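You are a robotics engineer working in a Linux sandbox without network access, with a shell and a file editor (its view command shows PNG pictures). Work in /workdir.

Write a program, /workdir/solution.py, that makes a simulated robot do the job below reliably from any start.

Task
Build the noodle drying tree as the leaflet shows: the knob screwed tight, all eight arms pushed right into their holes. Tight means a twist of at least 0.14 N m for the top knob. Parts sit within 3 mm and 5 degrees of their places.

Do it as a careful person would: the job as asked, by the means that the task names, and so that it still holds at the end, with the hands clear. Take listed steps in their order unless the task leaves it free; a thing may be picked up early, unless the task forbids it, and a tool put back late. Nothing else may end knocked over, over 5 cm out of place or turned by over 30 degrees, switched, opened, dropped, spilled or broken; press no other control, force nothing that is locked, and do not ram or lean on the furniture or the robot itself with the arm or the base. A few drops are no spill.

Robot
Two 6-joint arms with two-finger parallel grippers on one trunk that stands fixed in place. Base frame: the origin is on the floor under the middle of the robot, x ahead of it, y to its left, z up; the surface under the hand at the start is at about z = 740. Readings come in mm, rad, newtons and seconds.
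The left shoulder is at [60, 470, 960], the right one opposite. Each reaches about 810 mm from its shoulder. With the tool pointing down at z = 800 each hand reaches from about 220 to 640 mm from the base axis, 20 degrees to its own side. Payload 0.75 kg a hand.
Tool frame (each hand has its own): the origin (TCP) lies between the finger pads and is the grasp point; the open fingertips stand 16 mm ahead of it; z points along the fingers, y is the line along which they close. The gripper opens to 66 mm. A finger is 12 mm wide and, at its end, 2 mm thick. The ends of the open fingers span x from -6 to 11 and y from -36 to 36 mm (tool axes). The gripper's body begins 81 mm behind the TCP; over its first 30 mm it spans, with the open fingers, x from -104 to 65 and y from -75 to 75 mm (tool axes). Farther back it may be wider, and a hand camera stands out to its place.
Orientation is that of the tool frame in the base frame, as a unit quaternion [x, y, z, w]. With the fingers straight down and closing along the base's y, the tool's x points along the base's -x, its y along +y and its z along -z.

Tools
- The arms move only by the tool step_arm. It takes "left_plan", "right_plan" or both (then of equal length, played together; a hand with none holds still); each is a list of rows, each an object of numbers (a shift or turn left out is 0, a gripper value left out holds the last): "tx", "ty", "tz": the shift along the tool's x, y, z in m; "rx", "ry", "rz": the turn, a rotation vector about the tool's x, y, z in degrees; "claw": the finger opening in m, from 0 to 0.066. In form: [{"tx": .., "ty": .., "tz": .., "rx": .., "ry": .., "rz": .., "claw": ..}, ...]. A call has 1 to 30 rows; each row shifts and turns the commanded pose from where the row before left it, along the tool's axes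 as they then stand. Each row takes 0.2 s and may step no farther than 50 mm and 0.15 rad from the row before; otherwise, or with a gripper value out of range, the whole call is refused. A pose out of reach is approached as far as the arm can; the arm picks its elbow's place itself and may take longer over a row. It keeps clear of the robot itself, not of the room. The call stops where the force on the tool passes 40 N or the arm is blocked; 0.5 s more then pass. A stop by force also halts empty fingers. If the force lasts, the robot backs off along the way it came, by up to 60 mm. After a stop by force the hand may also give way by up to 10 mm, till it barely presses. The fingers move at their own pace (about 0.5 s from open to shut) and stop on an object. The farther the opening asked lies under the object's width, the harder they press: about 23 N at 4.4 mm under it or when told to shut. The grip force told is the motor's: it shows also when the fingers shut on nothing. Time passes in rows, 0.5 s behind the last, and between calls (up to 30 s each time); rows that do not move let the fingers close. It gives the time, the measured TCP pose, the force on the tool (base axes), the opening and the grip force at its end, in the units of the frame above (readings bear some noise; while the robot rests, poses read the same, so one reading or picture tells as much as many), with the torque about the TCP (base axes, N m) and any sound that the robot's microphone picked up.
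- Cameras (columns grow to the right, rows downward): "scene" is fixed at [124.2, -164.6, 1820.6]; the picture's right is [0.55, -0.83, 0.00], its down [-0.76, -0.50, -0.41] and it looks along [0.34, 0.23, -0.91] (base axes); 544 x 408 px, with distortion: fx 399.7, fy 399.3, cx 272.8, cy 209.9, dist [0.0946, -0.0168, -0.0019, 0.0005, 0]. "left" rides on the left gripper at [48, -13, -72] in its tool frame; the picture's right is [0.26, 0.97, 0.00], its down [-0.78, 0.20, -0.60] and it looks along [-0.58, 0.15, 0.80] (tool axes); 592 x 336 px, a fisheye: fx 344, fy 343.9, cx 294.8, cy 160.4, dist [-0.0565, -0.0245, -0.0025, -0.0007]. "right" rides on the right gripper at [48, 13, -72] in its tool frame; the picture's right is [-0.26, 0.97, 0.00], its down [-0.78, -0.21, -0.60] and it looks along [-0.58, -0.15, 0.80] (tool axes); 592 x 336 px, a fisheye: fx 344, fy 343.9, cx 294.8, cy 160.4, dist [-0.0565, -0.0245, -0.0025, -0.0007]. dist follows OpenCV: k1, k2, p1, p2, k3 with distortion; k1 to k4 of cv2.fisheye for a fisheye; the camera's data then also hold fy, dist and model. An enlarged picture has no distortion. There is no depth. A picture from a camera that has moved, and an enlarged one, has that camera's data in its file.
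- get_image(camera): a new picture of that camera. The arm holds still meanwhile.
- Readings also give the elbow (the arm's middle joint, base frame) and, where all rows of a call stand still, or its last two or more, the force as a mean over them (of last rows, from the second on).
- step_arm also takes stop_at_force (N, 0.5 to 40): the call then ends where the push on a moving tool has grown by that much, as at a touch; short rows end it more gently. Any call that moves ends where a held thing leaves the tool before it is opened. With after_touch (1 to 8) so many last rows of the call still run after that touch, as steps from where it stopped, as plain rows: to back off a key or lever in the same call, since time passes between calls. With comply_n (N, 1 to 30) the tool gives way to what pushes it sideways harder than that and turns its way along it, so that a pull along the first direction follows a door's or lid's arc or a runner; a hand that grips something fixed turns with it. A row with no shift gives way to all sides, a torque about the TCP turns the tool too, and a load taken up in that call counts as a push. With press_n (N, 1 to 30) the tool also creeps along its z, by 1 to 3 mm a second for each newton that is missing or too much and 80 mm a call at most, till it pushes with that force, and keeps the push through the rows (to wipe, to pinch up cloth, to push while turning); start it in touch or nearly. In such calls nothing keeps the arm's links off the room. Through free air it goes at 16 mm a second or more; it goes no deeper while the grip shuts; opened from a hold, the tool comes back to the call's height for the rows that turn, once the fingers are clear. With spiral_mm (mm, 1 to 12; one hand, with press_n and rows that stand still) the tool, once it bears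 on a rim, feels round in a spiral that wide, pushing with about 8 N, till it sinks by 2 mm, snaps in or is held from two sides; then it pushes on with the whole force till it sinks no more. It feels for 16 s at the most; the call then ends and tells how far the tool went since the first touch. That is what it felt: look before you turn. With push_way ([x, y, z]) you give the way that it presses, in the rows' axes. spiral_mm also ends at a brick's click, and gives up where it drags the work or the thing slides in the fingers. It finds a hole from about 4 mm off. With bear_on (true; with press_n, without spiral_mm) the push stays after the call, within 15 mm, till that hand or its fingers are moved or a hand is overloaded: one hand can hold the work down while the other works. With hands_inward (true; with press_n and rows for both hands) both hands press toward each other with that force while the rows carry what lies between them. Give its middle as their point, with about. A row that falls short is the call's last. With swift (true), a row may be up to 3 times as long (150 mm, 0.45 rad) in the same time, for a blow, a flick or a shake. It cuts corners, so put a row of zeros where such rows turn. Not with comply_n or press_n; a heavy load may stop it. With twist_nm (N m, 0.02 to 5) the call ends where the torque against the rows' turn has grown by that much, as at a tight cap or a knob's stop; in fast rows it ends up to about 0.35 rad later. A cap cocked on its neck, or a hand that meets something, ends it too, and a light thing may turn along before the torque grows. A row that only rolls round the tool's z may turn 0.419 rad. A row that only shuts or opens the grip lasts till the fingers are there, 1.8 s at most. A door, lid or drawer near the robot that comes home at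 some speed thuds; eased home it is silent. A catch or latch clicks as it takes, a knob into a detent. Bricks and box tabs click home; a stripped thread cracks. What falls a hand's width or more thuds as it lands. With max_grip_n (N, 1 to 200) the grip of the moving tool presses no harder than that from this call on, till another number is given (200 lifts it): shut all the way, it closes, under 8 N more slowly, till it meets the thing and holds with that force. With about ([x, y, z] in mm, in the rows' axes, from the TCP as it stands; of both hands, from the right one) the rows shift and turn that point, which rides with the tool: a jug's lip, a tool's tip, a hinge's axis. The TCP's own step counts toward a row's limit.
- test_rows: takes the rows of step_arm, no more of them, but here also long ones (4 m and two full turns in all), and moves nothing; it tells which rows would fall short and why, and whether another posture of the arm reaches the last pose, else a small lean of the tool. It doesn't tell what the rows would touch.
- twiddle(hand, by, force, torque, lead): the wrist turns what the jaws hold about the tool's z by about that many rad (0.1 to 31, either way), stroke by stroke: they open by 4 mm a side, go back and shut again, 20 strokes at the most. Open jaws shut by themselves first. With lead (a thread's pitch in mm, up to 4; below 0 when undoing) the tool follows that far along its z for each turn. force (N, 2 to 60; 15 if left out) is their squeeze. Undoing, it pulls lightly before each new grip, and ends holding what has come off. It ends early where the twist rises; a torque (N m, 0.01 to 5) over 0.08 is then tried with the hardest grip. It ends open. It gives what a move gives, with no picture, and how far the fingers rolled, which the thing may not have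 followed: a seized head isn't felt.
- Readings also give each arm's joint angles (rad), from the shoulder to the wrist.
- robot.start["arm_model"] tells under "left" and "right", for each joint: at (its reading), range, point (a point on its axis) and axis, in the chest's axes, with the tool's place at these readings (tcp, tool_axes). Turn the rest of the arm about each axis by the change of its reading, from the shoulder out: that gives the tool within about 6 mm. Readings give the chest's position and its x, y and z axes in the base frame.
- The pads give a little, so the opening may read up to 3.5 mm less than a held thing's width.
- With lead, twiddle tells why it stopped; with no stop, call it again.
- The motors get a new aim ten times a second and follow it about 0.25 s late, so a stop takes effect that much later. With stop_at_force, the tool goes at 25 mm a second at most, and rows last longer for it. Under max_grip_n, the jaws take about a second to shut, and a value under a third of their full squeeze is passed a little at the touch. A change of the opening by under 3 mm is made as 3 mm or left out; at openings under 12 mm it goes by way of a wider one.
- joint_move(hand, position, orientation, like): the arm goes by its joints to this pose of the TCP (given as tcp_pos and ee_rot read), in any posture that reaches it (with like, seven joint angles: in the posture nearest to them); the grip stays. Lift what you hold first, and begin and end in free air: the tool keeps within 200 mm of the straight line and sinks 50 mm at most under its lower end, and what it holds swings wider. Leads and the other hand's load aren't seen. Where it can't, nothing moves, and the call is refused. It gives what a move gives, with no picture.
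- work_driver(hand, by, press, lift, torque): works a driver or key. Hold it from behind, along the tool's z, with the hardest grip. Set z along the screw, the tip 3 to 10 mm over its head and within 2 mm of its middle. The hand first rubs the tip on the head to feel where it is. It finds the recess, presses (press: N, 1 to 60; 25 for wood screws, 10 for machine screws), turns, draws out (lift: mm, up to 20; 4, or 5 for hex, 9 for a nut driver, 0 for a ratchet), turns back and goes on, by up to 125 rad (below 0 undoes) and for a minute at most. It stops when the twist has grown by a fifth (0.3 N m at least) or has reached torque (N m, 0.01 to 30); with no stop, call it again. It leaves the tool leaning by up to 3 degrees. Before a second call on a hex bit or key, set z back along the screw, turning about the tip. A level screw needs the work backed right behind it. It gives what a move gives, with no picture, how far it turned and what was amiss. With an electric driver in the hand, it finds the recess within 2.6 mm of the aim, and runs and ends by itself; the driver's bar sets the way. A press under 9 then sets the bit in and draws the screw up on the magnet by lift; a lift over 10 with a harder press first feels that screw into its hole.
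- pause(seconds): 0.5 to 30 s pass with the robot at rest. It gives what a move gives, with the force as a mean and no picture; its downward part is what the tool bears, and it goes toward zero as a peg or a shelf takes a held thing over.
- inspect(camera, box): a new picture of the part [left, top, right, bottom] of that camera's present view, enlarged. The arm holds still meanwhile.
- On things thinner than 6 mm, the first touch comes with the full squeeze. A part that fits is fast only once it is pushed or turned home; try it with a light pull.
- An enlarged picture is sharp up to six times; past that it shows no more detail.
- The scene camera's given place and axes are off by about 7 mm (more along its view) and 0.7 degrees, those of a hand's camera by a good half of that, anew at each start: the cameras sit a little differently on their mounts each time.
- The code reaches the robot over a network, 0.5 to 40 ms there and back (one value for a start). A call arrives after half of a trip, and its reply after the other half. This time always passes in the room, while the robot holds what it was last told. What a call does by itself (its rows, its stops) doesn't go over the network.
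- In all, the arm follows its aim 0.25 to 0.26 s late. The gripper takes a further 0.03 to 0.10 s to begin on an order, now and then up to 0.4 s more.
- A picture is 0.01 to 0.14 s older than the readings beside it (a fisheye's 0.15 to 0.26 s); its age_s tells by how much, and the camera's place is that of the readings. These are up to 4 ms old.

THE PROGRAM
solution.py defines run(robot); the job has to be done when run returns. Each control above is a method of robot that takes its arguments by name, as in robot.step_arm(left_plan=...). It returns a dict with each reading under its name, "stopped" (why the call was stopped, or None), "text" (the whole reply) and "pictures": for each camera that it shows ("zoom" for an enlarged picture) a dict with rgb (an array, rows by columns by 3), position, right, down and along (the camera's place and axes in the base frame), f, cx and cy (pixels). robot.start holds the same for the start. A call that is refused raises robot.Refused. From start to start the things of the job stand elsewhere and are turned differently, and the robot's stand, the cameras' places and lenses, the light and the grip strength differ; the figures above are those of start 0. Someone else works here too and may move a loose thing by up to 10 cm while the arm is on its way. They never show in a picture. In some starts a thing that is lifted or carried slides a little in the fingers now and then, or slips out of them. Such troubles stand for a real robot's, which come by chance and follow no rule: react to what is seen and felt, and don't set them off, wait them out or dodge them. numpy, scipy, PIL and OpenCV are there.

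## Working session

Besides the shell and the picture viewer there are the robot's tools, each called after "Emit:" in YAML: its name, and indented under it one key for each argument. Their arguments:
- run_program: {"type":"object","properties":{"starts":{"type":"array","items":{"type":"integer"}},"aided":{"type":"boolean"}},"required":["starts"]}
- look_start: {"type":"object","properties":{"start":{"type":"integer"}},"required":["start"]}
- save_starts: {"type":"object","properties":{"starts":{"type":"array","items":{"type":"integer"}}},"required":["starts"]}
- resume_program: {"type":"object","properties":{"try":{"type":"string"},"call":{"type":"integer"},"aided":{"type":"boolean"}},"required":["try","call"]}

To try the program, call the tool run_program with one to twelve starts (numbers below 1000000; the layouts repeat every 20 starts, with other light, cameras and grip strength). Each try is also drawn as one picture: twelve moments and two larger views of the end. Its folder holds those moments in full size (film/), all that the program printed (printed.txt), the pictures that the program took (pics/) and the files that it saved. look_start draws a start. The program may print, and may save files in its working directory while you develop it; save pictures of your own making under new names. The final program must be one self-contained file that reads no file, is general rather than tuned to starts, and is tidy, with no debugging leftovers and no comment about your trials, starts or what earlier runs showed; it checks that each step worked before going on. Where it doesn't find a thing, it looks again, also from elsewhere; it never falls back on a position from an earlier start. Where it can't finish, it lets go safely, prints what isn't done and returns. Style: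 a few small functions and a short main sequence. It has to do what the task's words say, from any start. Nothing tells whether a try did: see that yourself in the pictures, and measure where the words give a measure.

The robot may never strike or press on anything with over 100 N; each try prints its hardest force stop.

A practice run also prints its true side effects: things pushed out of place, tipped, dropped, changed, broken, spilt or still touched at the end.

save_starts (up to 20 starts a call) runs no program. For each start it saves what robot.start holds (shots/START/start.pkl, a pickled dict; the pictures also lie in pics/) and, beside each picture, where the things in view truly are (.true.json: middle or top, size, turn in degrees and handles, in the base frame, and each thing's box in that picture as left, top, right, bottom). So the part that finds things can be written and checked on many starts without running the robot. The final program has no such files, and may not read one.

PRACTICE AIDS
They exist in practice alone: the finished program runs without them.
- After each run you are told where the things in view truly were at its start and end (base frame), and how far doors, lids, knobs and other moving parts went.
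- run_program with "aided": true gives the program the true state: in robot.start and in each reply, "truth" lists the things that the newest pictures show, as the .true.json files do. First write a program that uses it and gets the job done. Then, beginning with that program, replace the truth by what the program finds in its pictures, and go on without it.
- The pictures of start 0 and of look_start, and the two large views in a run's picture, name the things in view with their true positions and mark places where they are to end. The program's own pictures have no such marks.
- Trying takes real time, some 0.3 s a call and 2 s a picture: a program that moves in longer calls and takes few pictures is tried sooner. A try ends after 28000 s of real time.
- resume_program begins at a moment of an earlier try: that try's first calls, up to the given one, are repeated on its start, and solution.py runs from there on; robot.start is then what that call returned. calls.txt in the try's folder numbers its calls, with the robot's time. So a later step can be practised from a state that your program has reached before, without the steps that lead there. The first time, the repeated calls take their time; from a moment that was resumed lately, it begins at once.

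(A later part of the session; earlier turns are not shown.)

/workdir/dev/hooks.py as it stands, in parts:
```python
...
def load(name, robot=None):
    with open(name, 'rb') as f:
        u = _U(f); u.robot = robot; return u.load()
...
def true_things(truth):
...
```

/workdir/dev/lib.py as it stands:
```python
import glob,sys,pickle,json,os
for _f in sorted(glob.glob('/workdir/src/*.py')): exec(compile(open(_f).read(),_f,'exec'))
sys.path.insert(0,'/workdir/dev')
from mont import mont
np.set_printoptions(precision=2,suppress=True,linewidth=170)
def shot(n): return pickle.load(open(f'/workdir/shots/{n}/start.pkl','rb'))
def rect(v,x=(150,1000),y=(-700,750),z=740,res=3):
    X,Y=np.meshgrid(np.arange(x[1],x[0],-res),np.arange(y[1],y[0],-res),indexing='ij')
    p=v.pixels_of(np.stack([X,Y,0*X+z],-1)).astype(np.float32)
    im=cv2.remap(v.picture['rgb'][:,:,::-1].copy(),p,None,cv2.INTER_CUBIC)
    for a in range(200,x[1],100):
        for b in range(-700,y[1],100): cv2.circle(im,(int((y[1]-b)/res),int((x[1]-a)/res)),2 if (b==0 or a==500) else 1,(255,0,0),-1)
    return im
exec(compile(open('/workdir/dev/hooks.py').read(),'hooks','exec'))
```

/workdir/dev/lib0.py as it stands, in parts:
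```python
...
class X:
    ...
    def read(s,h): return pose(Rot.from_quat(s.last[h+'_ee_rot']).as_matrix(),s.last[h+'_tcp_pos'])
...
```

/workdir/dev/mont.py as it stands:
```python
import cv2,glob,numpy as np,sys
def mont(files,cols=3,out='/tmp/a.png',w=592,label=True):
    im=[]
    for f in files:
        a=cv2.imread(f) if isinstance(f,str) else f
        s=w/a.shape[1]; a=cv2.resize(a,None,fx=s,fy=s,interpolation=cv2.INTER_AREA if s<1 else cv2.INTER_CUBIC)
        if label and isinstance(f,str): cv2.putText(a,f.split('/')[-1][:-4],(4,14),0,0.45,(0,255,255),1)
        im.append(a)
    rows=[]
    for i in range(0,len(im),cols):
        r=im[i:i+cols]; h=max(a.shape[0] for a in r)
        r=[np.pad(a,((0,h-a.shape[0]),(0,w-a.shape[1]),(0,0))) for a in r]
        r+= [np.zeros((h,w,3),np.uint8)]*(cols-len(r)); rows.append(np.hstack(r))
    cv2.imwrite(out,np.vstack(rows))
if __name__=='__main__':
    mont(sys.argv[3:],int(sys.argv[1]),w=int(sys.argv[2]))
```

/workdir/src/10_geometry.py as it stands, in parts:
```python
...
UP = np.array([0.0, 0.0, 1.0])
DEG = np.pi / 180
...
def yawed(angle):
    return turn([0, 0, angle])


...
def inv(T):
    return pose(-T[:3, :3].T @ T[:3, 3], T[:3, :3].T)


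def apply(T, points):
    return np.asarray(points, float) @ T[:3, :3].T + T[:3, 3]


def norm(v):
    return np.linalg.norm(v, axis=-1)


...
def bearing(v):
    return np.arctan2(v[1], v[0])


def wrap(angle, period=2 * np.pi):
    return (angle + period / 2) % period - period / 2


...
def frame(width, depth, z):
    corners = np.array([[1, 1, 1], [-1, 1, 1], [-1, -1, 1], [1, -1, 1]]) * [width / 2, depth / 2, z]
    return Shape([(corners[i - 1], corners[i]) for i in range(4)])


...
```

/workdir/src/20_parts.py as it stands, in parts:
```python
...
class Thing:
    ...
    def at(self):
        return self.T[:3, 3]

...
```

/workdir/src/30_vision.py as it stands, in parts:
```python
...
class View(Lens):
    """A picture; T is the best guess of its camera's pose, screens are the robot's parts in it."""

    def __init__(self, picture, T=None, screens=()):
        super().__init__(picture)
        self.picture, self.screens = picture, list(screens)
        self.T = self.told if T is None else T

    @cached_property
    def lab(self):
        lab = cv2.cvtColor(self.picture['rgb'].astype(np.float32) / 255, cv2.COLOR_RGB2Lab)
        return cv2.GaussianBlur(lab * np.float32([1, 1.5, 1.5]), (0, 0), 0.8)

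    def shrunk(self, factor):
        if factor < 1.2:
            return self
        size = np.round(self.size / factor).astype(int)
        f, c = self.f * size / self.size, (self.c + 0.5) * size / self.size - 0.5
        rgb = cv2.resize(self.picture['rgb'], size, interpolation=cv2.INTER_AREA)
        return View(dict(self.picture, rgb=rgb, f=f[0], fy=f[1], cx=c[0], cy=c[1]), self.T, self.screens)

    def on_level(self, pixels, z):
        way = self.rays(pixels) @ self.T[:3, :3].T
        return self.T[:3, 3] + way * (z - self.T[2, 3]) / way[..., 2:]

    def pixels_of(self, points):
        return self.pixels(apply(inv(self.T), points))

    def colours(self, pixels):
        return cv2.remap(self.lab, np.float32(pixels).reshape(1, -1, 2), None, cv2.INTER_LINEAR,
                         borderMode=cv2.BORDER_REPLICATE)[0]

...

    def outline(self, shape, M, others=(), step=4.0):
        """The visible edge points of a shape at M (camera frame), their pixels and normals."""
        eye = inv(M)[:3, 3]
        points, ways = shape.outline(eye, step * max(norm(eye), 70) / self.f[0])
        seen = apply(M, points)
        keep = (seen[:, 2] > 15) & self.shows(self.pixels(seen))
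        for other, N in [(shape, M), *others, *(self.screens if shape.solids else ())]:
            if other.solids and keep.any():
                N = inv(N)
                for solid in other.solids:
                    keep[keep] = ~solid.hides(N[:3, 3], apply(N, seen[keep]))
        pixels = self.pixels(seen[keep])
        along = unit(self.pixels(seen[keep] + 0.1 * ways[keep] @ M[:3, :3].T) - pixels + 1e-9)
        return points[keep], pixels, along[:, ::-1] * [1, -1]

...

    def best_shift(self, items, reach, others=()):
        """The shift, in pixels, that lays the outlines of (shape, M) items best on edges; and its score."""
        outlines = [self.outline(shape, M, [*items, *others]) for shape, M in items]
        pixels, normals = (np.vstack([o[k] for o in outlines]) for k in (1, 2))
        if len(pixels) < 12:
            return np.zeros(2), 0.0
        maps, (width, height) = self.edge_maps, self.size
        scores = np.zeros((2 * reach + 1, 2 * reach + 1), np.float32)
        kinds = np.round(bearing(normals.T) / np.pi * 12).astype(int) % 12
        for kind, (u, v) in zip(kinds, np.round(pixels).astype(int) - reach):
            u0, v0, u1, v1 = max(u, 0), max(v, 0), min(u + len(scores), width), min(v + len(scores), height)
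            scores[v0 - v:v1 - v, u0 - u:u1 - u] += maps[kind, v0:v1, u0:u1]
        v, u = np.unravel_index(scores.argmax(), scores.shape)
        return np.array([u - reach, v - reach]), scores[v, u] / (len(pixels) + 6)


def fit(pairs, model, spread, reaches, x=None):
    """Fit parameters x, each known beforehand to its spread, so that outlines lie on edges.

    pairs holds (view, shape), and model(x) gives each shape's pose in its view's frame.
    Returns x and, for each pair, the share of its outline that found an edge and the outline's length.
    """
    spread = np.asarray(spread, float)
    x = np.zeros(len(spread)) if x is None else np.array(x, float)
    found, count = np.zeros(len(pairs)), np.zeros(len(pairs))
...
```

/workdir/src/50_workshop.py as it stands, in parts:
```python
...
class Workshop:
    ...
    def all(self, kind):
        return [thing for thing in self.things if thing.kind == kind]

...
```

Emit:
run_program:
  starts: [110,111,112,113,114,115,116,117,118,119]
  aided: true

```text
start 110: the program ran to its end; ended at 157 s after 91 calls; force stops 0; side effects: none; picture: runs/030_start110/film.png
truly, at the start (base frame, mm): weighted tree base middle [445.0, 25.0, 756.0], turned 40.0 degrees; square post middle [400.0, 454.0, 765.0], turned -82.0 degrees; long sleeve middle [504.0, 357.0, 798.0], turned 50.0 degrees; dark hub middle [385.0, 341.0, 760.0], turned 88.0 degrees; short sleeve middle [533.0, 214.0, 768.0], turned -24.0 degrees; red hub middle [288.0, 206.0, 758.0], turned 17.0 degrees; thick washer middle [470.0, 417.0, 752.0], turned 35.0 degrees; dowel arm middle [449.0, -136.0, 762.0], turned 3.0 degrees; dowel arm middle [451.0, -171.0, 762.0], turned 3.0 degrees; dowel arm middle [453.0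, -206.0, 762.0], turned 3.0 degrees; dowel arm middle [454.0, -241.0, 762.0], turned 3.0 degrees; dowel arm middle [456.0, -275.0, 762.0], turned 3.0 degrees; dowel arm middle [457.0, -310.0, 762.0], turned 3.0 degrees; dowel arm middle [459.0, -345.0, 762.0], turned 3.0 degrees; dowel arm middle [461.0, -380.0, 762.0], turned 3.0 degrees; top knob middle [359.0, 231.0, 762.0], turned -119.0 degrees
truly, at the end (base frame, mm): weighted tree base middle [445.0, 25.0, 756.0], turned 40.0 degrees; square post middle [400.0, 454.0, 765.0], turned -82.0 degrees; long sleeve middle [504.0, 357.0, 798.0], turned 50.0 degrees; dark hub middle [385.0, 341.0, 760.0], turned 88.0 degrees; short sleeve middle [533.0, 214.0, 768.0], turned -24.0 degrees; red hub middle [288.0, 206.0, 758.0], turned 17.0 degrees; thick washer middle [470.0, 417.0, 752.0], turned 35.0 degrees; dowel arm middle [449.0, -136.0, 762.0], turned 3.0 degrees; dowel arm middle [451.0, -171.0, 762.0], turned 3.0 degrees; dowel arm middle [453.0, -206.0, 762.0], turned 3.0 degrees; dowel arm middle [454.0, -241.0, 762.0], turned 3.0 degrees; dowel arm middle [456.0, -275.0, 762.0], turned 3.0 degrees; dowel arm middle [457.0, -310.0, 762.0], turned 3.0 degrees; dowel arm middle [459.0, -345.0, 762.0], turned 3.0 degrees; dowel arm middle [461.0, -380.0, 762.0], turned 3.0 degrees; top knob middle [359.0, 231.0, 762.0], turned -119.0 degrees
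156.8 2.143900309

start 111: the program ran to its end; ended at 156 s after 90 calls; force stops 0; side effects: none; picture: runs/030_start111/film.png
truly, at the start (base frame, mm): weighted tree base middle [458.0, 3.0, 756.0], turned 98.0 degrees; square post middle [363.0, 413.0, 765.0], turned -83.0 degrees; long sleeve middle [470.0, 351.0, 798.0], turned -82.0 degrees; dark hub middle [286.0, 291.0, 760.0], turned 13.0 degrees; short sleeve middle [621.0, 192.0, 760.0], turned -71.0 degrees; red hub middle [279.0, 163.0, 760.0], turned 96.0 degrees; thick washer middle [420.0, 300.0, 752.0], turned -5.0 degrees; dowel arm middle [378.0, -121.0, 762.0], turned 0.0 degrees; dowel arm middle [378.0, -156.0, 762.0], turned 0.0 degrees; dowel arm middle [379.0, -191.0, 762.0], turned 0.0 degrees; dowel arm middle [379.0, -226.0, 762.0], turned 0.0 degrees; dowel arm middle [379.0, -261.0, 762.0], turned 0.0 degrees; dowel arm middle [379.0, -296.0, 762.0], turned 0.0 degrees; dowel arm middle [379.0, -331.0, 762.0], turned 0.0 degrees; dowel arm middle [380.0, -366.0, 762.0], turned 0.0 degrees; top knob middle [367.0, 182.0, 762.0], turned 47.0 degrees
truly, at the end (base frame, mm): weighted tree base middle [458.0, 3.0, 756.0], turned 98.0 degrees; square post middle [363.0, 413.0, 765.0], turned -83.0 degrees; long sleeve middle [470.0, 351.0, 798.0], turned -82.0 degrees; dark hub middle [286.0, 291.0, 760.0], turned 13.0 degrees; short sleeve middle [621.0, 192.0, 760.0], turned -71.0 degrees; red hub middle [279.0, 163.0, 760.0], turned 96.0 degrees; thick washer middle [420.0, 300.0, 752.0], turned -5.0 degrees; dowel arm middle [378.0, -121.0, 762.0], turned 0.0 degrees; dowel arm middle [378.0, -156.0, 762.0], turned 0.0 degrees; dowel arm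 middle [379.0, -191.0, 762.0], turned 0.0 degrees; dowel arm middle [379.0, -226.0, 762.0], turned 0.0 degrees; dowel arm middle [379.0, -261.0, 762.0], turned 0.0 degrees; dowel arm middle [379.0, -296.0, 762.0], turned 0.0 degrees; dowel arm middle [379.0, -331.0, 762.0], turned 0.0 degrees; dowel arm middle [380.0, -366.0, 762.0], turned 0.0 degrees; top knob middle [367.0, 182.0, 762.0], turned 47.0 degrees
155.7 2.102332205

start 112: the program ran to its end; ended at 154 s after 91 calls; force stops 0; side effects: none; picture: runs/030_start112/film.png
truly, at the start (base frame, mm): weighted tree base middle [586.0, 36.0, 756.0], turned -167.0 degrees; square post middle [489.0, 414.0, 765.0], turned -92.0 degrees; long sleeve middle [442.0, 477.0, 790.0], turned -80.0 degrees; dark hub middle [418.0, 351.0, 760.0], turned -178.0 degrees; short sleeve middle [715.0, 238.0, 760.0], turned 148.0 degrees; red hub middle [355.0, 238.0, 760.0], turned 177.0 degrees; thick washer middle [571.0, 349.0, 752.0], turned 20.0 degrees; dowel arm middle [466.0, -136.0, 762.0], turned -13.0 degrees; dowel arm middle [458.0, -171.0, 762.0], turned -13.0 degrees; dowel arm middle [450.0, -205.0, 762.0], turned -13.0 degrees; dowel arm middle [442.0, -239.0, 762.0], turned -13.0 degrees; dowel arm middle [435.0, -273.0, 762.0], turned -13.0 degrees; dowel arm middle [427.0, -307.0, 762.0], turned -13.0 degrees; dowel arm middle [419.0, -341.0, 762.0], turned -13.0 degrees; dowel arm middle [411.0, -375.0, 762.0], turned -13.0 degrees; top knob middle [428.0, 208.0, 762.0], turned -165.0 degrees
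truly, at the end (base frame, mm): weighted tree base middle [586.0, 36.0, 756.0], turned -167.0 degrees; square post middle [489.0, 414.0, 765.0], turned -92.0 degrees; long sleeve middle [442.0, 477.0, 790.0], turned -80.0 degrees; dark hub middle [418.0, 351.0, 760.0], turned -178.0 degrees; short sleeve middle [715.0, 238.0, 760.0], turned 148.0 degrees; red hub middle [355.0, 238.0, 760.0], turned 177.0 degrees; thick washer middle [571.0, 349.0, 752.0], turned 20.0 degrees; dowel arm middle [466.0, -136.0, 762.0], turned -13.0 degrees; dowel arm middle [458.0, -171.0, 762.0], turned -13.0 degrees; dowel arm middle [450.0, -205.0, 762.0], turned -13.0 degrees; dowel arm middle [442.0, -239.0, 762.0], turned -13.0 degrees; dowel arm middle [435.0, -273.0, 762.0], turned -13.0 degrees; dowel arm middle [427.0, -307.0, 762.0], turned -13.0 degrees; dowel arm middle [419.0, -341.0, 762.0], turned -13.0 degrees; dowel arm middle [411.0, -375.0, 762.0], turned -13.0 degrees; top knob middle [428.0, 208.0, 762.0], turned -165.0 degrees
153.5 2.161551589

start 113: the program ran to its end; ended at 155 s after 90 calls; force stops 0; side effects: none; picture: runs/030_start113/film.png
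truly, at the start (base frame, mm): weighted tree base middle [497.0, 37.0, 756.0], turned 91.0 degrees; square post middle [500.0, 427.0, 765.0], turned -90.0 degrees; long sleeve middle [613.0, 327.0, 798.0], turned -35.0 degrees; dark hub middle [370.0, 340.0, 760.0], turned -125.0 degrees; short sleeve middle [568.0, 243.0, 768.0], turned 93.0 degrees; red hub middle [404.0, 171.0, 760.0], turned -166.0 degrees; thick washer middle [526.0, 306.0, 752.0], turned 113.0 degrees; dowel arm middle [447.0, -129.0, 762.0], turned -10.0 degrees; dowel arm middle [441.0, -164.0, 762.0], turned -10.0 degrees; dowel arm middle [435.0, -198.0, 762.0], turned -10.0 degrees; dowel arm middle [429.0, -233.0, 762.0], turned -10.0 degrees; dowel arm middle [423.0, -267.0, 762.0], turned -10.0 degrees; dowel arm middle [417.0, -302.0, 762.0], turned -10.0 degrees; dowel arm middle [411.0, -336.0, 762.0], turned -10.0 degrees; dowel arm middle [405.0, -371.0, 762.0], turned -10.0 degrees; top knob middle [519.0, 189.0, 762.0], turned -77.0 degrees
truly, at the end (base frame, mm): weighted tree base middle [497.0, 37.0, 756.0], turned 91.0 degrees; square post middle [500.0, 427.0, 765.0], turned -90.0 degrees; long sleeve middle [613.0, 327.0, 798.0], turned -35.0 degrees; dark hub middle [370.0, 340.0, 760.0], turned -125.0 degrees; short sleeve middle [568.0, 243.0, 768.0], turned 93.0 degrees; red hub middle [404.0, 171.0, 760.0], turned -166.0 degrees; thick washer middle [526.0, 306.0, 752.0], turned 113.0 degrees; dowel arm middle [447.0, -129.0, 762.0], turned -10.0 degrees; dowel arm middle [441.0, -164.0, 762.0], turned -10.0 degrees; dowel arm middle [435.0, -198.0, 762.0], turned -10.0 degrees; dowel arm middle [429.0, -233.0, 762.0], turned -10.0 degrees; dowel arm middle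 [423.0, -267.0, 762.0], turned -10.0 degrees; dowel arm middle [417.0, -302.0, 762.0], turned -10.0 degrees; dowel arm middle [411.0, -336.0, 762.0], turned -10.0 degrees; dowel arm middle [405.0, -371.0, 762.0], turned -10.0 degrees; top knob middle [519.0, 189.0, 762.0], turned -77.0 degrees
155.2 2.102646036

start 114: the program ran to its end; ended at 157 s after 90 calls; force stops 0; side effects: none; picture: runs/030_start114/film.png
truly, at the start (base frame, mm): weighted tree base middle [507.0, 22.0, 756.0], turned -16.0 degrees; square post middle [481.0, 436.0, 765.0], turned -91.0 degrees; long sleeve middle [496.0, 314.0, 798.0], turned -80.0 degrees; dark hub middle [332.0, 354.0, 758.0], turned 69.0 degrees; short sleeve middle [753.0, 333.0, 760.0], turned -6.0 degrees; red hub middle [357.0, 205.0, 760.0], turned 73.0 degrees; thick washer middle [512.0, 381.0, 752.0], turned -81.0 degrees; dowel arm middle [542.0, -134.0, 762.0], turned -8.0 degrees; dowel arm middle [537.0, -168.0, 762.0], turned -8.0 degrees; dowel arm middle [531.0, -203.0, 762.0], turned -8.0 degrees; dowel arm middle [526.0, -237.0, 762.0], turned -8.0 degrees; dowel arm middle [521.0, -272.0, 762.0], turned -8.0 degrees; dowel arm middle [516.0, -307.0, 762.0], turned -8.0 degrees; dowel arm middle [511.0, -341.0, 762.0], turned -8.0 degrees; dowel arm middle [506.0, -376.0, 762.0], turned -8.0 degrees; top knob middle [508.0, 202.0, 762.0], turned -142.0 degrees
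truly, at the end (base frame, mm): weighted tree base middle [507.0, 22.0, 756.0], turned -16.0 degrees; square post middle [481.0, 436.0, 765.0], turned -91.0 degrees; long sleeve middle [496.0, 314.0, 798.0], turned -80.0 degrees; dark hub middle [332.0, 354.0, 758.0], turned 69.0 degrees; short sleeve middle [753.0, 333.0, 760.0], turned -6.0 degrees; red hub middle [357.0, 205.0, 760.0], turned 73.0 degrees; thick washer middle [512.0, 381.0, 752.0], turned -81.0 degrees; dowel arm middle [542.0, -134.0, 762.0], turned -8.0 degrees; dowel arm middle [537.0, -168.0, 762.0], turned -8.0 degrees; dowel arm middle [531.0, -203.0, 762.0], turned -8.0 degrees; dowel arm middle [526.0, -237.0, 762.0], turned -8.0 degrees; dowel arm middle [521.0, -272.0, 762.0], turned -8.0 degrees; dowel arm middle [516.0, -307.0, 762.0], turned -8.0 degrees; dowel arm middle [511.0, -341.0, 762.0], turned -8.0 degrees; dowel arm middle [506.0, -376.0, 762.0], turned -8.0 degrees; top knob middle [508.0, 202.0, 762.0], turned -142.0 degrees
156.7 2.123362184

start 115: the program ran to its end; ended at 155 s after 91 calls; force stops 0; side effects: none; picture: runs/030_start115/film.png
truly, at the start (base frame, mm): weighted tree base middle [427.0, 35.0, 756.0], turned -121.0 degrees; square post middle [445.0, 419.0, 765.0], turned -90.0 degrees; long sleeve middle [529.0, 340.0, 798.0], turned -138.0 degrees; dark hub middle [363.0, 329.0, 760.0], turned -90.0 degrees; short sleeve middle [649.0, 157.0, 760.0], turned 171.0 degrees; red hub middle [372.0, 248.0, 760.0], turned -105.0 degrees; thick washer middle [345.0, 468.0, 749.0], turned -95.0 degrees; dowel arm middle [379.0, -135.0, 762.0], turned 4.0 degrees; dowel arm middle [381.0, -170.0, 762.0], turned 4.0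 degrees; dowel arm middle [383.0, -205.0, 762.0], turned 4.0 degrees; dowel arm middle [386.0, -239.0, 762.0], turned 4.0 degrees; dowel arm middle [388.0, -274.0, 762.0], turned 4.0 degrees; dowel arm middle [391.0, -309.0, 762.0], turned 4.0 degrees; dowel arm middle [393.0, -344.0, 762.0], turned 4.0 degrees; dowel arm middle [396.0, -379.0, 762.0], turned 4.0 degrees; top knob middle [480.0, 215.0, 762.0], turned 175.0 degrees
truly, at the end (base frame, mm): weighted tree base middle [427.0, 35.0, 756.0], turned -121.0 degrees; square post middle [445.0, 419.0, 765.0], turned -90.0 degrees; long sleeve middle [529.0, 340.0, 798.0], turned -138.0 degrees; dark hub middle [363.0, 329.0, 760.0], turned -90.0 degrees; short sleeve middle [649.0, 157.0, 760.0], turned 171.0 degrees; red hub middle [372.0, 248.0, 760.0], turned -105.0 degrees; thick washer middle [345.0, 468.0, 749.0], turned -95.0 degrees; dowel arm middle [379.0, -135.0, 762.0], turned 4.0 degrees; dowel arm middle [381.0, -170.0, 762.0], turned 4.0 degrees; dowel arm middle [383.0, -205.0, 762.0], turned 4.0 degrees; dowel arm middle [386.0, -239.0, 762.0], turned 4.0 degrees; dowel arm middle [388.0, -274.0, 762.0], turned 4.0 degrees; dowel arm middle [391.0, -309.0, 762.0], turned 4.0 degrees; dowel arm middle [393.0, -344.0, 762.0], turned 4.0 degrees; dowel arm middle [396.0, -379.0, 762.0], turned 4.0 degrees; top knob middle [480.0, 215.0, 762.0], turned 175.0 degrees
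155.3 2.164546658

start 116: the program ran to its end; ended at 155 s after 90 calls; force stops 0; side effects: none; picture: runs/030_start116/film.png
truly, at the start (base frame, mm): weighted tree base middle [499.0, 37.0, 756.0], turned 59.0 degrees; square post middle [488.0, 425.0, 765.0], turned -90.0 degrees; long sleeve middle [496.0, 473.0, 790.0], turned -175.0 degrees; dark hub middle [568.0, 373.0, 760.0], turned 178.0 degrees; short sleeve middle [664.0, 206.0, 760.0], turned -12.0 degrees; red hub middle [534.0, 221.0, 760.0], turned -34.0 degrees; thick washer middle [380.0, 365.0, 752.0], turned -95.0 degrees; dowel arm middle [509.0, -129.0, 762.0], turned -5.0 degrees; dowel arm middle [506.0, -164.0, 762.0], turned -5.0 degrees; dowel arm middle [503.0, -199.0, 762.0], turned -5.0 degrees; dowel arm middle [500.0, -234.0, 762.0], turned -5.0 degrees; dowel arm middle [497.0, -269.0, 762.0], turned -5.0 degrees; dowel arm middle [495.0, -304.0, 762.0], turned -5.0 degrees; dowel arm middle [492.0, -339.0, 762.0], turned -5.0 degrees; dowel arm middle [489.0, -373.0, 762.0], turned -5.0 degrees; top knob middle [304.0, 111.0, 754.0], turned -18.0 degrees
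truly, at the end (base frame, mm): weighted tree base middle [499.0, 37.0, 756.0], turned 59.0 degrees; square post middle [488.0, 425.0, 765.0], turned -90.0 degrees; long sleeve middle [496.0, 473.0, 790.0], turned -175.0 degrees; dark hub middle [568.0, 373.0, 760.0], turned 178.0 degrees; short sleeve middle [664.0, 206.0, 760.0], turned -12.0 degrees; red hub middle [534.0, 221.0, 760.0], turned -34.0 degrees; thick washer middle [380.0, 365.0, 752.0], turned -95.0 degrees; dowel arm middle [509.0, -129.0, 762.0], turned -5.0 degrees; dowel arm middle [506.0, -164.0, 762.0], turned -5.0 degrees; dowel arm middle [503.0, -199.0, 762.0], turned -5.0 degrees; dowel arm middle [500.0, -234.0, 762.0], turned -5.0 degrees; dowel arm middle [497.0, -269.0, 762.0], turned -5.0 degrees; dowel arm middle [495.0, -304.0, 762.0], turned -5.0 degrees; dowel arm middle [492.0, -339.0, 762.0], turned -5.0 degrees; dowel arm middle [489.0, -373.0, 762.0], turned -5.0 degrees; top knob middle [304.0, 111.0, 754.0], turned -18.0 degrees
154.7 2.143797364

start 117: the program ran to its end; ended at 154 s after 91 calls; force stops 0; side effects: none; picture: runs/030_start117/film.png
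truly, at the start (base frame, mm): weighted tree base middle [508.0, 78.0, 756.0], turned 1.0 degrees; square post middle [538.0, 475.0, 765.0], turned -90.0 degrees; long sleeve middle [637.0, 431.0, 798.0], turned 168.0 degrees; dark hub middle [394.0, 413.0, 758.0], turned -134.0 degrees; short sleeve middle [717.0, 351.0, 760.0], turned 75.0 degrees; red hub middle [436.0, 217.0, 760.0], turned 138.0 degrees; thick washer middle [557.0, 363.0, 752.0], turned 14.0 degrees; dowel arm middle [539.0, -72.0, 762.0], turned 4.0 degrees; dowel arm middle [542.0, -107.0, 762.0], turned 4.0 degrees; dowel arm middle [544.0, -142.0, 762.0], turned 4.0 degrees; dowel arm middle [547.0, -177.0, 762.0], turned 4.0 degrees; dowel arm middle [549.0, -212.0, 762.0], turned 4.0 degrees; dowel arm middle [551.0, -247.0, 762.0], turned 4.0 degrees; dowel arm middle [554.0, -282.0, 762.0], turned 4.0 degrees; dowel arm middle [556.0, -317.0, 762.0], turned 4.0 degrees; top knob middle [567.0, 310.0, 762.0], turned -4.0 degrees
truly, at the end (base frame, mm): weighted tree base middle [508.0, 78.0, 756.0], turned 1.0 degrees; square post middle [538.0, 475.0, 765.0], turned -90.0 degrees; long sleeve middle [637.0, 431.0, 798.0], turned 168.0 degrees; dark hub middle [394.0, 413.0, 758.0], turned -134.0 degrees; short sleeve middle [717.0, 351.0, 760.0], turned 75.0 degrees; red hub middle [436.0, 217.0, 760.0], turned 138.0 degrees; thick washer middle [557.0, 363.0, 752.0], turned 14.0 degrees; dowel arm middle [539.0, -72.0, 762.0], turned 4.0 degrees; dowel arm middle [542.0, -107.0, 762.0], turned 4.0 degrees; dowel arm middle [544.0, -142.0, 762.0], turned 4.0 degrees; dowel arm middle [547.0, -177.0, 762.0], turned 4.0 degrees; dowel arm middle [549.0, -212.0, 762.0], turned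 4.0 degrees; dowel arm middle [551.0, -247.0, 762.0], turned 4.0 degrees; dowel arm middle [554.0, -282.0, 762.0], turned 4.0 degrees; dowel arm middle [556.0, -317.0, 762.0], turned 4.0 degrees; top knob middle [567.0, 310.0, 762.0], turned -4.0 degrees
154.4 2.141010746

start 118: the program ran to its end; ended at 155 s after 91 calls; force stops 0; side effects: none; picture: runs/030_start118/film.png
truly, at the start (base frame, mm): weighted tree base middle [485.0, 31.0, 756.0], turned -121.0 degrees; square post middle [487.0, 425.0, 765.0], turned -90.0 degrees; long sleeve middle [517.0, 340.0, 798.0], turned 70.0 degrees; dark hub middle [358.0, 335.0, 760.0], turned 130.0 degrees; short sleeve middle [633.0, 163.0, 760.0], turned 6.0 degrees; red hub middle [418.0, 197.0, 760.0], turned -147.0 degrees; thick washer middle [487.0, 465.0, 750.0], turned -178.0 degrees; dowel arm middle [464.0, -120.0, 762.0], turned 5.0 degrees; dowel arm middle [467.0, -155.0, 762.0], turned 5.0 degrees; dowel arm middle [470.0, -190.0, 762.0], turned 5.0 degrees; dowel arm middle [474.0, -225.0, 762.0], turned 5.0 degrees; dowel arm middle [477.0, -260.0, 762.0], turned 5.0 degrees; dowel arm middle [480.0, -295.0, 762.0], turned 5.0 degrees; dowel arm middle [484.0, -329.0, 762.0], turned 5.0 degrees; dowel arm middle [487.0, -364.0, 762.0], turned 5.0 degrees; top knob middle [522.0, 225.0, 762.0], turned 149.0 degrees
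truly, at the end (base frame, mm): weighted tree base middle [485.0, 31.0, 756.0], turned -121.0 degrees; square post middle [487.0, 425.0, 765.0], turned -90.0 degrees; long sleeve middle [517.0, 340.0, 798.0], turned 70.0 degrees; dark hub middle [358.0, 335.0, 760.0], turned 130.0 degrees; short sleeve middle [633.0, 163.0, 760.0], turned 6.0 degrees; red hub middle [418.0, 197.0, 760.0], turned -147.0 degrees; thick washer middle [487.0, 465.0, 750.0], turned -178.0 degrees; dowel arm middle [464.0, -120.0, 762.0], turned 5.0 degrees; dowel arm middle [467.0, -155.0, 762.0], turned 5.0 degrees; dowel arm middle [470.0, -190.0, 762.0], turned 5.0 degrees; dowel arm middle [474.0, -225.0, 762.0], turned 5.0 degrees; dowel arm middle [477.0, -260.0, 762.0], turned 5.0 degrees; dowel arm middle [480.0, -295.0, 762.0], turned 5.0 degrees; dowel arm middle [484.0, -329.0, 762.0], turned 5.0 degrees; dowel arm middle [487.0, -364.0, 762.0], turned 5.0 degrees; top knob middle [522.0, 225.0, 762.0], turned 149.0 degrees
154.8 2.110480724

start 119: the program ran to its end; ended at 155 s after 90 calls; force stops 0; side effects: none; picture: runs/030_start119/film.png
truly, at the start (base frame, mm): weighted tree base middle [445.0, -42.0, 756.0], turned -19.0 degrees; square post middle [438.0, 375.0, 765.0], turned -90.0 degrees; long sleeve middle [553.0, 258.0, 798.0], turned -135.0 degrees; dark hub middle [355.0, 285.0, 760.0], turned -90.0 degrees; short sleeve middle [583.0, 201.0, 760.0], turned 165.0 degrees; red hub middle [322.0, 185.0, 760.0], turned -90.0 degrees; thick washer middle [509.0, 425.0, 744.0], turned 177.0 degrees; dowel arm middle [437.0, -179.0, 762.0], turned 0.0 degrees; dowel arm middle [437.0, -214.0, 762.0], turned 0.0 degrees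; dowel arm middle [437.0, -249.0, 762.0], turned 0.0 degrees; dowel arm middle [437.0, -284.0, 762.0], turned 0.0 degrees; dowel arm middle [437.0, -319.0, 762.0], turned 0.0 degrees; dowel arm middle [437.0, -354.0, 762.0], turned 0.0 degrees; dowel arm middle [437.0, -389.0, 762.0], turned 0.0 degrees; dowel arm middle [437.0, -424.0, 762.0], turned 0.0 degrees; top knob middle [473.0, 146.0, 762.0], turned -90.0 degrees
truly, at the end (base frame, mm): weighted tree base middle [445.0, -42.0, 756.0], turned -19.0 degrees; square post middle [438.0, 375.0, 765.0], turned -90.0 degrees; long sleeve middle [553.0, 258.0, 798.0], turned -135.0 degrees; dark hub middle [355.0, 285.0, 760.0], turned -90.0 degrees; short sleeve middle [583.0, 201.0, 760.0], turned 165.0 degrees; red hub middle [322.0, 185.0, 760.0], turned -90.0 degrees; thick washer middle [509.0, 425.0, 744.0], turned 177.0 degrees; dowel arm middle [437.0, -179.0, 762.0], turned 0.0 degrees; dowel arm middle [437.0, -214.0, 762.0], turned 0.0 degrees; dowel arm middle [437.0, -249.0, 762.0], turned 0.0 degrees; dowel arm middle [437.0, -284.0, 762.0], turned 0.0 degrees; dowel arm middle [437.0, -319.0, 762.0], turned 0.0 degrees; dowel arm middle [437.0, -354.0, 762.0], turned 0.0 degrees; dowel arm middle [437.0, -389.0, 762.0], turned 0.0 degrees; dowel arm middle [437.0, -424.0, 762.0], turned 0.0 degrees; top knob middle [473.0, 146.0, 762.0], turned -90.0 degrees
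155.1 2.082349743
```

```bash
cd /workdir; python3 - <<'E'
p='src/30_vision.py'; s=open(p).read()
old=s[s.index("    @cached_property\n    def edge_maps"):s.index("    def outline(self, shape, M")]
new='''    @cached_property
    def clear(self):
        """1 where no screen blocks the view, else 0."""
        clear = np.pad(np.ones(self.size[::-1] - 4, np.float32), 2)
        for shape, M in self.screens:
            for solid in shape.solids:
                points = apply(M, solid.corners)
                points = (points[:, None, None] + (points[:, None] - points[:, None, None]) * [[0], [0.25], [0.5]]).reshape(-1, 3)
                pixels = self.pixels(points[points[:, 2] > 15])
                if len(pixels):
                    cv2.fillConvexPoly(clear, cv2.convexHull(np.int32(pixels)), 0)
        return clear

'''
s=s.replace(old,new)
old=s[s.index("    def best_shift"):s.index("def fit(pairs")]
new='''
class Plan:
    """Views laid flat on the level z and averaged: the colours, and the edges by their direction."""

    def __init__(self, views, low, high, z, grain):
        x, y = np.meshgrid(np.arange(low[0], high[0], grain), np.arange(low[1], high[1], grain))
        self.grain, self.points = grain, np.stack([x, y, z + 0 * x], -1)
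        self.colours, self.edges, self.cover = 0, 0, 0
        for view in views:
            view = view.shrunk(grain * view.f[0] / norm(self.points.mean((0, 1)) - view.T[:3, 3]))
            seen = apply(inv(view.T), self.points)
            pixels = np.float32(view.pixels(seen))
            lab = cv2.remap(view.lab, pixels, None, cv2.INTER_LINEAR)
            clear = cv2.erode(cv2.remap(view.clear, pixels, None, cv2.INTER_NEAREST), None) * (seen[..., 2] > 0.5 * norm(seen))
            weight = np.float32(clear * (view.T[2, 3] - z) ** 2 / norm(seen) ** 3 * 400)
            gx, gy = (cv2.Sobel(lab, cv2.CV_32F, *d) / 8 for d in ((1, 0), (0, 1)))
            xx, xy, yy = ((a * b).sum(2) for a, b in ((gx, gx), (gx, gy), (gy, gy)))
            sure, angle = weight * (xx + yy) / (xx + yy + 6), 0.5 * np.arctan2(2 * xy, xx - yy)
            self.edges += np.array([sure * np.cos(angle - np.float32(k * np.pi / 12)) ** 12 for k in range(12)])
            self.colours += lab * weight[..., None]
            self.cover += weight
        self.colours /= self.cover[..., None] + 1e-6
        self.edges = np.array([cv2.GaussianBlur(edges / (self.cover + 0.1), (0, 0), 0.8) for edges in self.edges])

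    def scores(self, points, ways):
        """For each place, how well the edges bear out an outline that is set down there."""
        steps = np.round(points[:, :2] / self.grain).astype(int)
        kinds = np.round(bearing(ways.T) / np.pi * 12 + 6).astype(int) % 12
        rim, (rows, columns) = np.abs(steps).max(), self.cover.shape
        edges = np.pad(self.edges, [(0, 0), (rim, rim), (rim, rim)])
        return sum(edges[k, v:v + rows, u:u + columns] for k, (u, v) in zip(kinds, steps + rim)) / len(points)


'''
s=s.replace(old,new)
open(p,'w').write(s)
E
cat > dev/t1.py <<'E'
exec(open('/workdir/dev/lib.py').read())
def data(n):
    d=load(glob.glob(f'/workdir/runs/0[23][09]_start{n if n<10 else 100+n}/scan.pkl')[0])
    T={(t['name'],tuple(t['centre'])):t for t in d[-1]}
    return d[:-2]+(true_things(list(T.values())),list(T.values()))
E
cat > /tmp/a.py <<'E'
exec(open('/workdir/dev/t1.py').read())
ims=[]
for n in range(20):
    shop,views,extra,scene,sweep,th,raw=data(n); t0=time.time()
    out=[]
    for kind,z,w,d,yaws in (('parts board',748,260,290,range(-30,31,6)),('dowel board',748,200,290,range(-30,31,6)),('base',772,150,150,range(0,90,10))):
        vs=views[:8] if kind=='parts board' else views[8:] if kind=='dowel board' else views
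        P=Plan(vs,(150,-600),(850,650),z,10)
        pts,ways=frame(w,d,0).outline(UP*1000,10); best=[]
        for a in yaws:
            R=yawed(a*DEG); S=P.scores(pts@R.T,ways@R.T); i=np.unravel_index(S.argmax(),S.shape); best.append((S[i],a,P.points[i][:2]))
        s,a,p=max(best,key=lambda b:b[0]); t=[t for t in th if t.kind==kind][0]
        out.append(f'{kind[:5]} {s:.2f} {p-t.at[:2]} {np.degrees(wrap(a*DEG-bearing(t.T[:3,0]),np.pi/2)):.0f}')
    print(n,*out,'%.1f'%(time.time()-t0))
    if n<8: ims.append(cv2.resize((cv2.cvtColor(P.colours/np.float32([1,1.5,1.5]),cv2.COLOR_Lab2BGR)*255).astype(np.uint8).transpose(1,0,2)[::-1,::-1],None,fx=4,fy=4))
mont(ims,4,w=480)
E
python3 /tmp/a.py
```

```text
0 parts 0.49 [  5. -30.] 0 dowel 0.53 [-5.12 -2.5 ] -0 base 0.47 [ -36. -324.] 13 0.5
1 parts 0.53 [ 15. -20.] 0 dowel 0.50 [-22.5 -11.5] -1 base 0.46 [ -87. -376.] -17 0.4
2 parts 0.65 [-5.  0.] 0 dowel 0.55 [-6.88  4.  ] 1 base 0.52 [-7. -5.] -2 0.4
3 parts 0.47 [-15. -30.] 0 dowel 0.59 [17.62  0.75] -4 base 0.50 [ -24. -237.] 8 0.4
4 parts 0.61 [ -5. -10.] 0 dowel 0.61 [-0.25  0.5 ] -1 base 0.54 [   5. -281.] -18 0.4
5 parts 0.54 [ 6.   -8.94] 0 dowel 0.45 [-11.  11.] -1 base 0.48 [   9. -268.] 22 0.4
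6 parts 0.40 [-36.05   7.11] 3 dowel 0.52 [-11.12   3.62] -3 base 0.46 [   6. -331.] -17 0.4
7 parts 0.63 [-4. -5.] 0 dowel 0.54 [-10.38   7.5 ] -1 base 0.60 [-102. -229.] 36 0.4
8 parts 0.46 [-7.03 20.3 ] 4 dowel 0.49 [ 1. 33.] 6 base 0.54 [  32. -206.] 2 0.4
9 parts 0.55 [  5. -10.] 0 dowel 0.45 [  4.25 -17.38] -3 base 0.46 [ -74. -314.] -11 0.4
10 parts 0.48 [-3.03  0.3 ] -8 dowel 0.68 [-5. -2.] 3 base 0.57 [   5. -215.] -40 0.4
11 parts 0.45 [-14.04 -18.49] 5 dowel 0.58 [-8.88  3.5 ] -0 base 0.52 [ -78. -303.] -8 0.4
12 parts 0.50 [38.01 10.83] 8 dowel 0.62 [  1.5  -14.12] 1 base 0.49 [-186. -366.] -33 0.4
13 parts 0.47 [ -7. -12.] 6 dowel 0.50 [-16.  30.] 4 base 0.45 [ -87. -327.] -1 0.4
14 parts 0.52 [ -5.99 -11.07] 1 dowel 0.58 [-3.75  4.75] -4 base 0.49 [-7. -2.] -4 0.4
15 parts 0.66 [-2. -4.] 0 dowel 0.61 [12.88 -3.12] 2 base 0.53 [ -47. -215.] 31 0.4
16 parts 0.55 [  5. -10.] 0 dowel 0.64 [1.12 1.38] -1 base 0.55 [   1. -317.] 31 0.4
17 parts 0.37 [ -65. -280.] -6 dowel 0.56 [ 2.25 -5.5 ] 2 base 0.46 [  42. -348.] -1 0.4
18 parts 0.51 [  6. -30.] 0 dowel 0.66 [4.62 2.25] 1 base 0.55 [   5. -321.] 31 0.4
19 parts 0.48 [-35. -40.] -6 dowel 0.65 [ 3. 12.] 6 base 0.56 [   5. -288.] 19 0.4
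```

View /tmp/a.png

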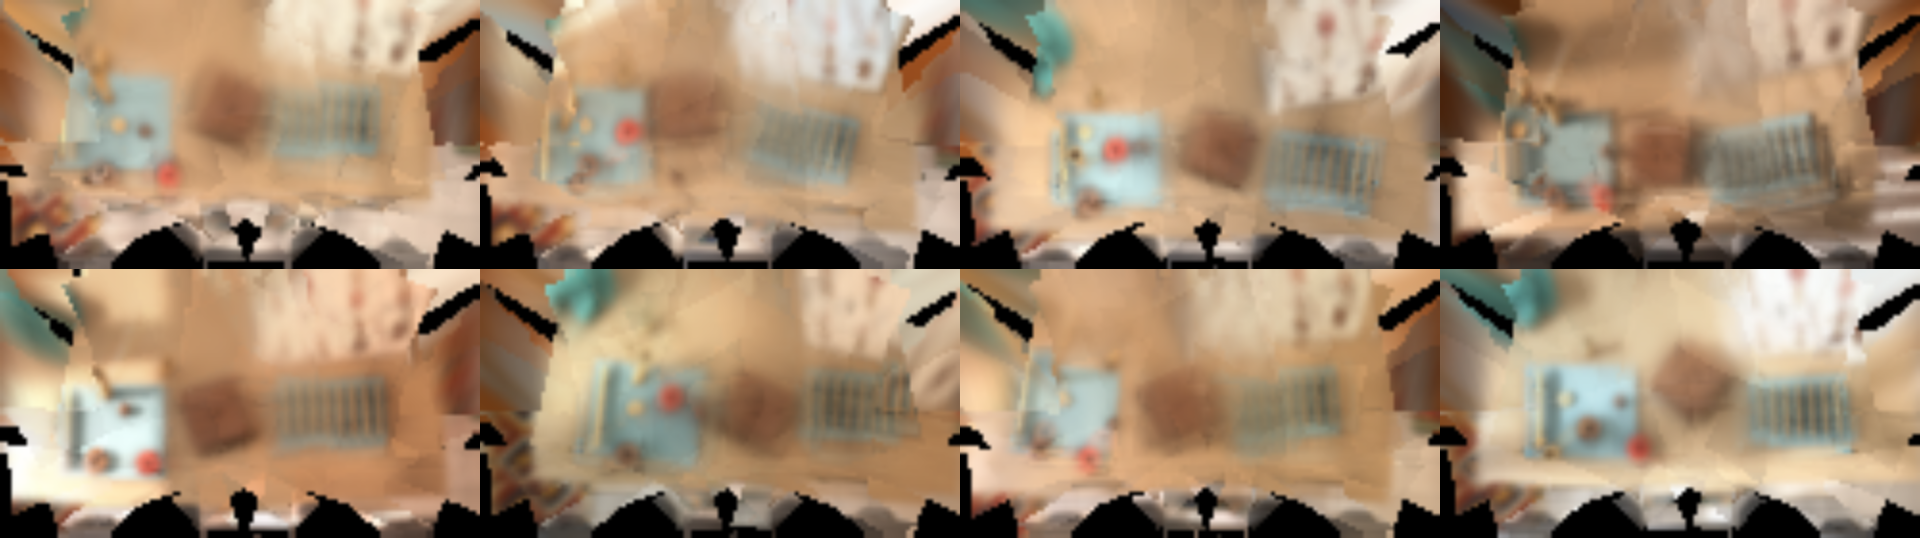

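```bash
cd /workdir; cat > /tmp/a.py <<'E'
exec(open('/workdir/dev/t1.py').read())
ims=[]
def spot(P,tint,w,d,yaws):
    r=int(np.hypot(w,d)/2/P.grain)+4; g=np.arange(-r,r+1)*P.grain; X=np.stack(np.meshgrid(g,g),-1); best=[]
    m=P.colours@np.float32(tint); ok=(P.cover>0.05).astype(np.float32)
    for a in yaws:
        out=(np.abs(X@yawed(a*DEG)[:2,:2])-[w/2,d/2]).max(-1)
        k=[np.float32(np.clip(1-np.abs(out-o)/22,0,1)) for o in (-18,18)]
        S=[cv2.filter2D(m*ok,-1,kk)/(cv2.filter2D(ok,-1,kk)+1e-3) for kk in k]; S=(S[0]-S[1])*cv2.filter2D(ok,-1,k[0])/k[0].sum()
        i=np.unravel_index(S.argmax(),S.shape); best.append((S[i],a,P.points[i][:2],S))
    s,a,p,_=max(best,key=lambda b:b[0]); S=np.max([b[3] for b in best],0); 
    return s,a,p,S[norm(P.points[...,:2]-p)>120].max()
for n in range(20):
    shop,views,extra,scene,sweep,th,raw=data(n); t0=time.time()
    out=[]
    for kind,z,w,d,yaws,tint,ys in (('parts board',748,260,290,range(-30,31,5),(0,-.6,-1),(-50,650)),('dowel board',748,200,290,range(-30,31,5),(0,-.6,-1),(-600,100)),('base',772,150,150,range(0,90,5),(-1,1,0),(-300,300))):
        P=Plan(views,(200,ys[0]),(800,ys[1]),z,8)
        s,a,p,s2=spot(P,tint,w,d,yaws); t=[t for t in th if t.kind==kind][0]
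        out.append(f'{kind[:5]} {s:.1f}/{s2:.1f} {(p-t.at[:2]).round()} {np.degrees(wrap(a*DEG-bearing(t.T[:3,0]),np.pi/2)):.0f}')
    print(n,*out,'%.1f'%(time.time()-t0))
E
python3 /tmp/a.py
```

```text
0 parts 30.7/17.1 [  9. -26.] -5 dowel 22.6/11.3 [-9. -0.] -0 base 18.1/17.3 [-14. -10.] -7 0.7
1 parts 20.4/14.6 [ 11. -42.] 5 dowel 22.1/12.2 [-30. -12.] 1 base 14.5/9.1 [-5.  0.] 18 0.6
2 parts 33.9/19.7 [5. 2.] 0 dowel 27.9/12.6 [-7.  0.] -3 base 20.5/19.8 [-27.  -9.] -2 0.6
3 parts 16.1/12.3 [-11. -42.] 5 dowel 23.7/11.0 [18. -1.] -0 base 18.2/14.9 [-12. -33.] 18 0.6
4 parts 22.5/17.2 [-11.  -2.] 0 dowel 27.9/11.7 [-0.  2.] -1 base 16.2/12.4 [-27.  -5.] 2 0.6
5 parts 25.2/14.8 [6. 3.] 1 dowel 18.0/13.0 [-15.  13.] -1 base 15.5/14.2 [-171.  364.] 22 0.6
6 parts 20.1/10.3 [22.  9.] -1 dowel 20.2/15.1 [-13.  -4.] 1 base 14.0/11.9 [-16.  13.] 8 0.6
7 parts 30.2/11.4 [4. 3.] -5 dowel 24.4/14.5 [-10.   2.] -1 base 22.9/21.6 [-372.  -97.] 36 0.6
8 parts 20.1/15.6 [-11.  28.] 7 dowel 22.2/16.4 [  1. -23.] 6 base 17.0/14.3 [-8. -6.] 7 0.6
9 parts 23.8/12.8 [ 5. -8.] -5 dowel 16.2/8.7 [20.  3.] -8 base 21.7/14.2 [-50. 102.] -11 0.6
10 parts 22.8/12.8 [19. -6.] 2 dowel 31.5/12.6 [-7.  2.] -3 base 19.7/16.6 [-21. -13.] 0 0.6
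11 parts 17.7/13.1 [34.  4.] 8 dowel 24.8/11.2 [-11.   4.] -0 base 18.3/15.2 [-18.  -7.] 2 0.6
12 parts 18.1/12.6 [  6. -13.] -3 dowel 27.2/12.7 [ -6. -16.] -2 base 17.6/17.4 [-218.  136.] -33 0.6
13 parts 26.4/10.7 [-1. 14.] 0 dowel 23.0/11.1 [-18.  26.] -0 base 17.0/14.4 [-49.  95.] -1 0.6
14 parts 21.1/10.9 [ 4. -3.] 1 dowel 25.1/12.2 [-12.  -1.] -2 base 18.5/17.7 [-203.  158.] -4 0.6
15 parts 30.4/15.1 [-10.  -2.] 0 dowel 26.1/12.3 [13.  1.] 1 base 27.3/19.0 [-107.  257.] 31 0.6
16 parts 22.0/13.0 [11. -8.] -5 dowel 27.6/12.7 [-3.  3.] 5 base 16.9/16.5 [-27. -25.] -4 0.6
17 parts 16.2/15.5 [ 9. 14.] -10 dowel 22.3/12.5 [ -4. -14.] 1 base 24.2/14.1 [-60.  94.] -21 0.6
18 parts 19.1/12.4 [12. 24.] -5 dowel 32.6/14.3 [-3. 10.] 5 base 25.8/21.8 [-285.   77.] -44 0.6
19 parts 19.5/16.2 [-3.  2.] 10 dowel 29.7/14.7 [ 3. -2.] 0 base 20.3/17.1 [ -5. -10.] -1 0.6
```

```bash
cd /workdir; cat > /tmp/a.py <<'E'
exec(open('/workdir/dev/t1.py').read())
def rgb(P): return np.log(cv2.cvtColor(P.colours/np.float32([1,1.5,1.5]),cv2.COLOR_Lab2RGB)+.02)
for n in range(20):
    shop,views,extra,scene,sweep,th,raw=data(n)
    P=Plan(views,(250,-500),(750,550),760,8); C=rgb(P); ok=P.cover>.3
    T={t.kind:t for t in th}
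    def inside(k,w,d): return (np.abs(apply(inv(T[k].T),P.points)[...,:2])<[w/2,d/2]).all(-1)
    med=np.median(C[ok],0); out=[]
    tab=ok&~inside('base',200,200)&~inside('parts board',300,330)&~inside('dowel board',240,330)
    f=lambda c: np.array([c.mean(),c[0]-c[1],c[1]-c[2]])
    print(n,'med',f(med),'tab',f(np.median(C[tab],0)-med),*[f'{k[:5]} {f(np.median(C[inside(k,w,d)],0)-med)}' for k,w,d in (('base',100,100),('parts board',200,230),('dowel board',150,230))])
E
python3 /tmp/a.py
```

```text
0 med [-0.44  0.17  0.25] tab [0.03 0.05 0.02] base [-0.44  0.23  0.07] parts [ 0.08 -0.22 -0.17] dowel [-0.11 -0.12 -0.08]
1 med [-0.47  0.17  0.23] tab [0.03 0.03 0.02] base [-0.38  0.2   0.08] parts [ 0.02 -0.15 -0.13] dowel [-0.14 -0.13 -0.08]
2 med [-0.44  0.15  0.23] tab [0.03 0.04 0.02] base [-0.5   0.23  0.07] parts [ 0.19 -0.19 -0.17] dowel [-0.26 -0.13 -0.11]
3 med [-0.6   0.16  0.24] tab [0.07 0.07 0.06] base [-0.38  0.27  0.11] parts [ 0.04 -0.1  -0.11] dowel [-0.14 -0.12 -0.12]
4 med [-0.55  0.27  0.31] tab [0.01 0.01 0.02] base [-0.49  0.17  0.02] parts [ 0.36 -0.27 -0.26] dowel [-0.2  -0.1  -0.07]
5 med [-0.59  0.17  0.26] tab [0.07 0.01 0.01] base [-0.49  0.23  0.09] parts [ 0.01 -0.28 -0.18] dowel [-0.28 -0.03 -0.  ]
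6 med [-0.52  0.21  0.29] tab [0.02 0.03 0.01] base [-0.44  0.2   0.07] parts [ 0.21 -0.25 -0.22] dowel [-0.19 -0.13 -0.05]
7 med [-0.32  0.06  0.15] tab [0.07 0.03 0.03] base [-0.42  0.24  0.13] parts [-0.07 -0.16 -0.1 ] dowel [-0.35 -0.04 -0.01]
8 med [-0.32  0.15  0.23] tab [0.02 0.03 0.03] base [-0.35  0.17  0.05] parts [ 0.03 -0.17 -0.13] dowel [-0.07 -0.2  -0.12]
9 med [-0.65  0.13  0.22] tab [0.04 0.06 0.04] base [-0.31  0.26  0.13] parts [ 0.09 -0.14 -0.1 ] dowel [-0.09 -0.1  -0.09]
10 med [-0.43  0.16  0.22] tab [0.03 0.02 0.02] base [-0.41  0.2   0.07] parts [ 0.07 -0.19 -0.18] dowel [-0.29 -0.12 -0.06]
11 med [-0.57  0.13  0.23] tab [0.04 0.05 0.06] base [-0.51  0.23  0.09] parts [ 0.16 -0.22 -0.2 ] dowel [-0.06 -0.09 -0.07]
12 med [-0.45  0.19  0.21] tab [0.02 0.01 0.03] base [-0.5   0.2   0.08] parts [ 0.37 -0.21 -0.19] dowel [-0.17 -0.12 -0.07]
13 med [-0.4   0.17  0.23] tab [0.03 0.02 0.02] base [-0.4   0.21  0.09] parts [ 0.19 -0.24 -0.17] dowel [-0.17 -0.12 -0.07]
14 med [-0.5   0.13  0.2 ] tab [0.04 0.04 0.01] base [-0.46  0.23  0.09] parts [ 0.09 -0.2  -0.15] dowel [-0.2  -0.1  -0.06]
15 med [-0.55  0.17  0.24] tab [0.02 0.04 0.02] base [-0.45  0.21  0.04] parts [ 0.04 -0.23 -0.23] dowel [-0.13 -0.12 -0.09]
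16 med [-0.59  0.11  0.22] tab [0.04 0.03 0.01] base [-0.45  0.21  0.06] parts [ 0.02 -0.22 -0.21] dowel [-0.18 -0.1  -0.06]
17 med [-0.52  0.2   0.28] tab [0.01 0.   0.01] base [-0.48  0.17  0.05] parts [ 0.46 -0.2  -0.25] dowel [-0.17 -0.12 -0.07]
18 med [-0.31  0.12  0.16] tab [0.06 0.02 0.06] base [-0.29  0.23  0.13] parts [-0.05 -0.11 -0.1 ] dowel [-0.06 -0.12 -0.07]
19 med [-0.45  0.17  0.31] tab [0.02 0.04 0.02] base [-0.42  0.21  0.04] parts [ 0.05 -0.21 -0.19] dowel [-0.08 -0.12 -0.09]
```

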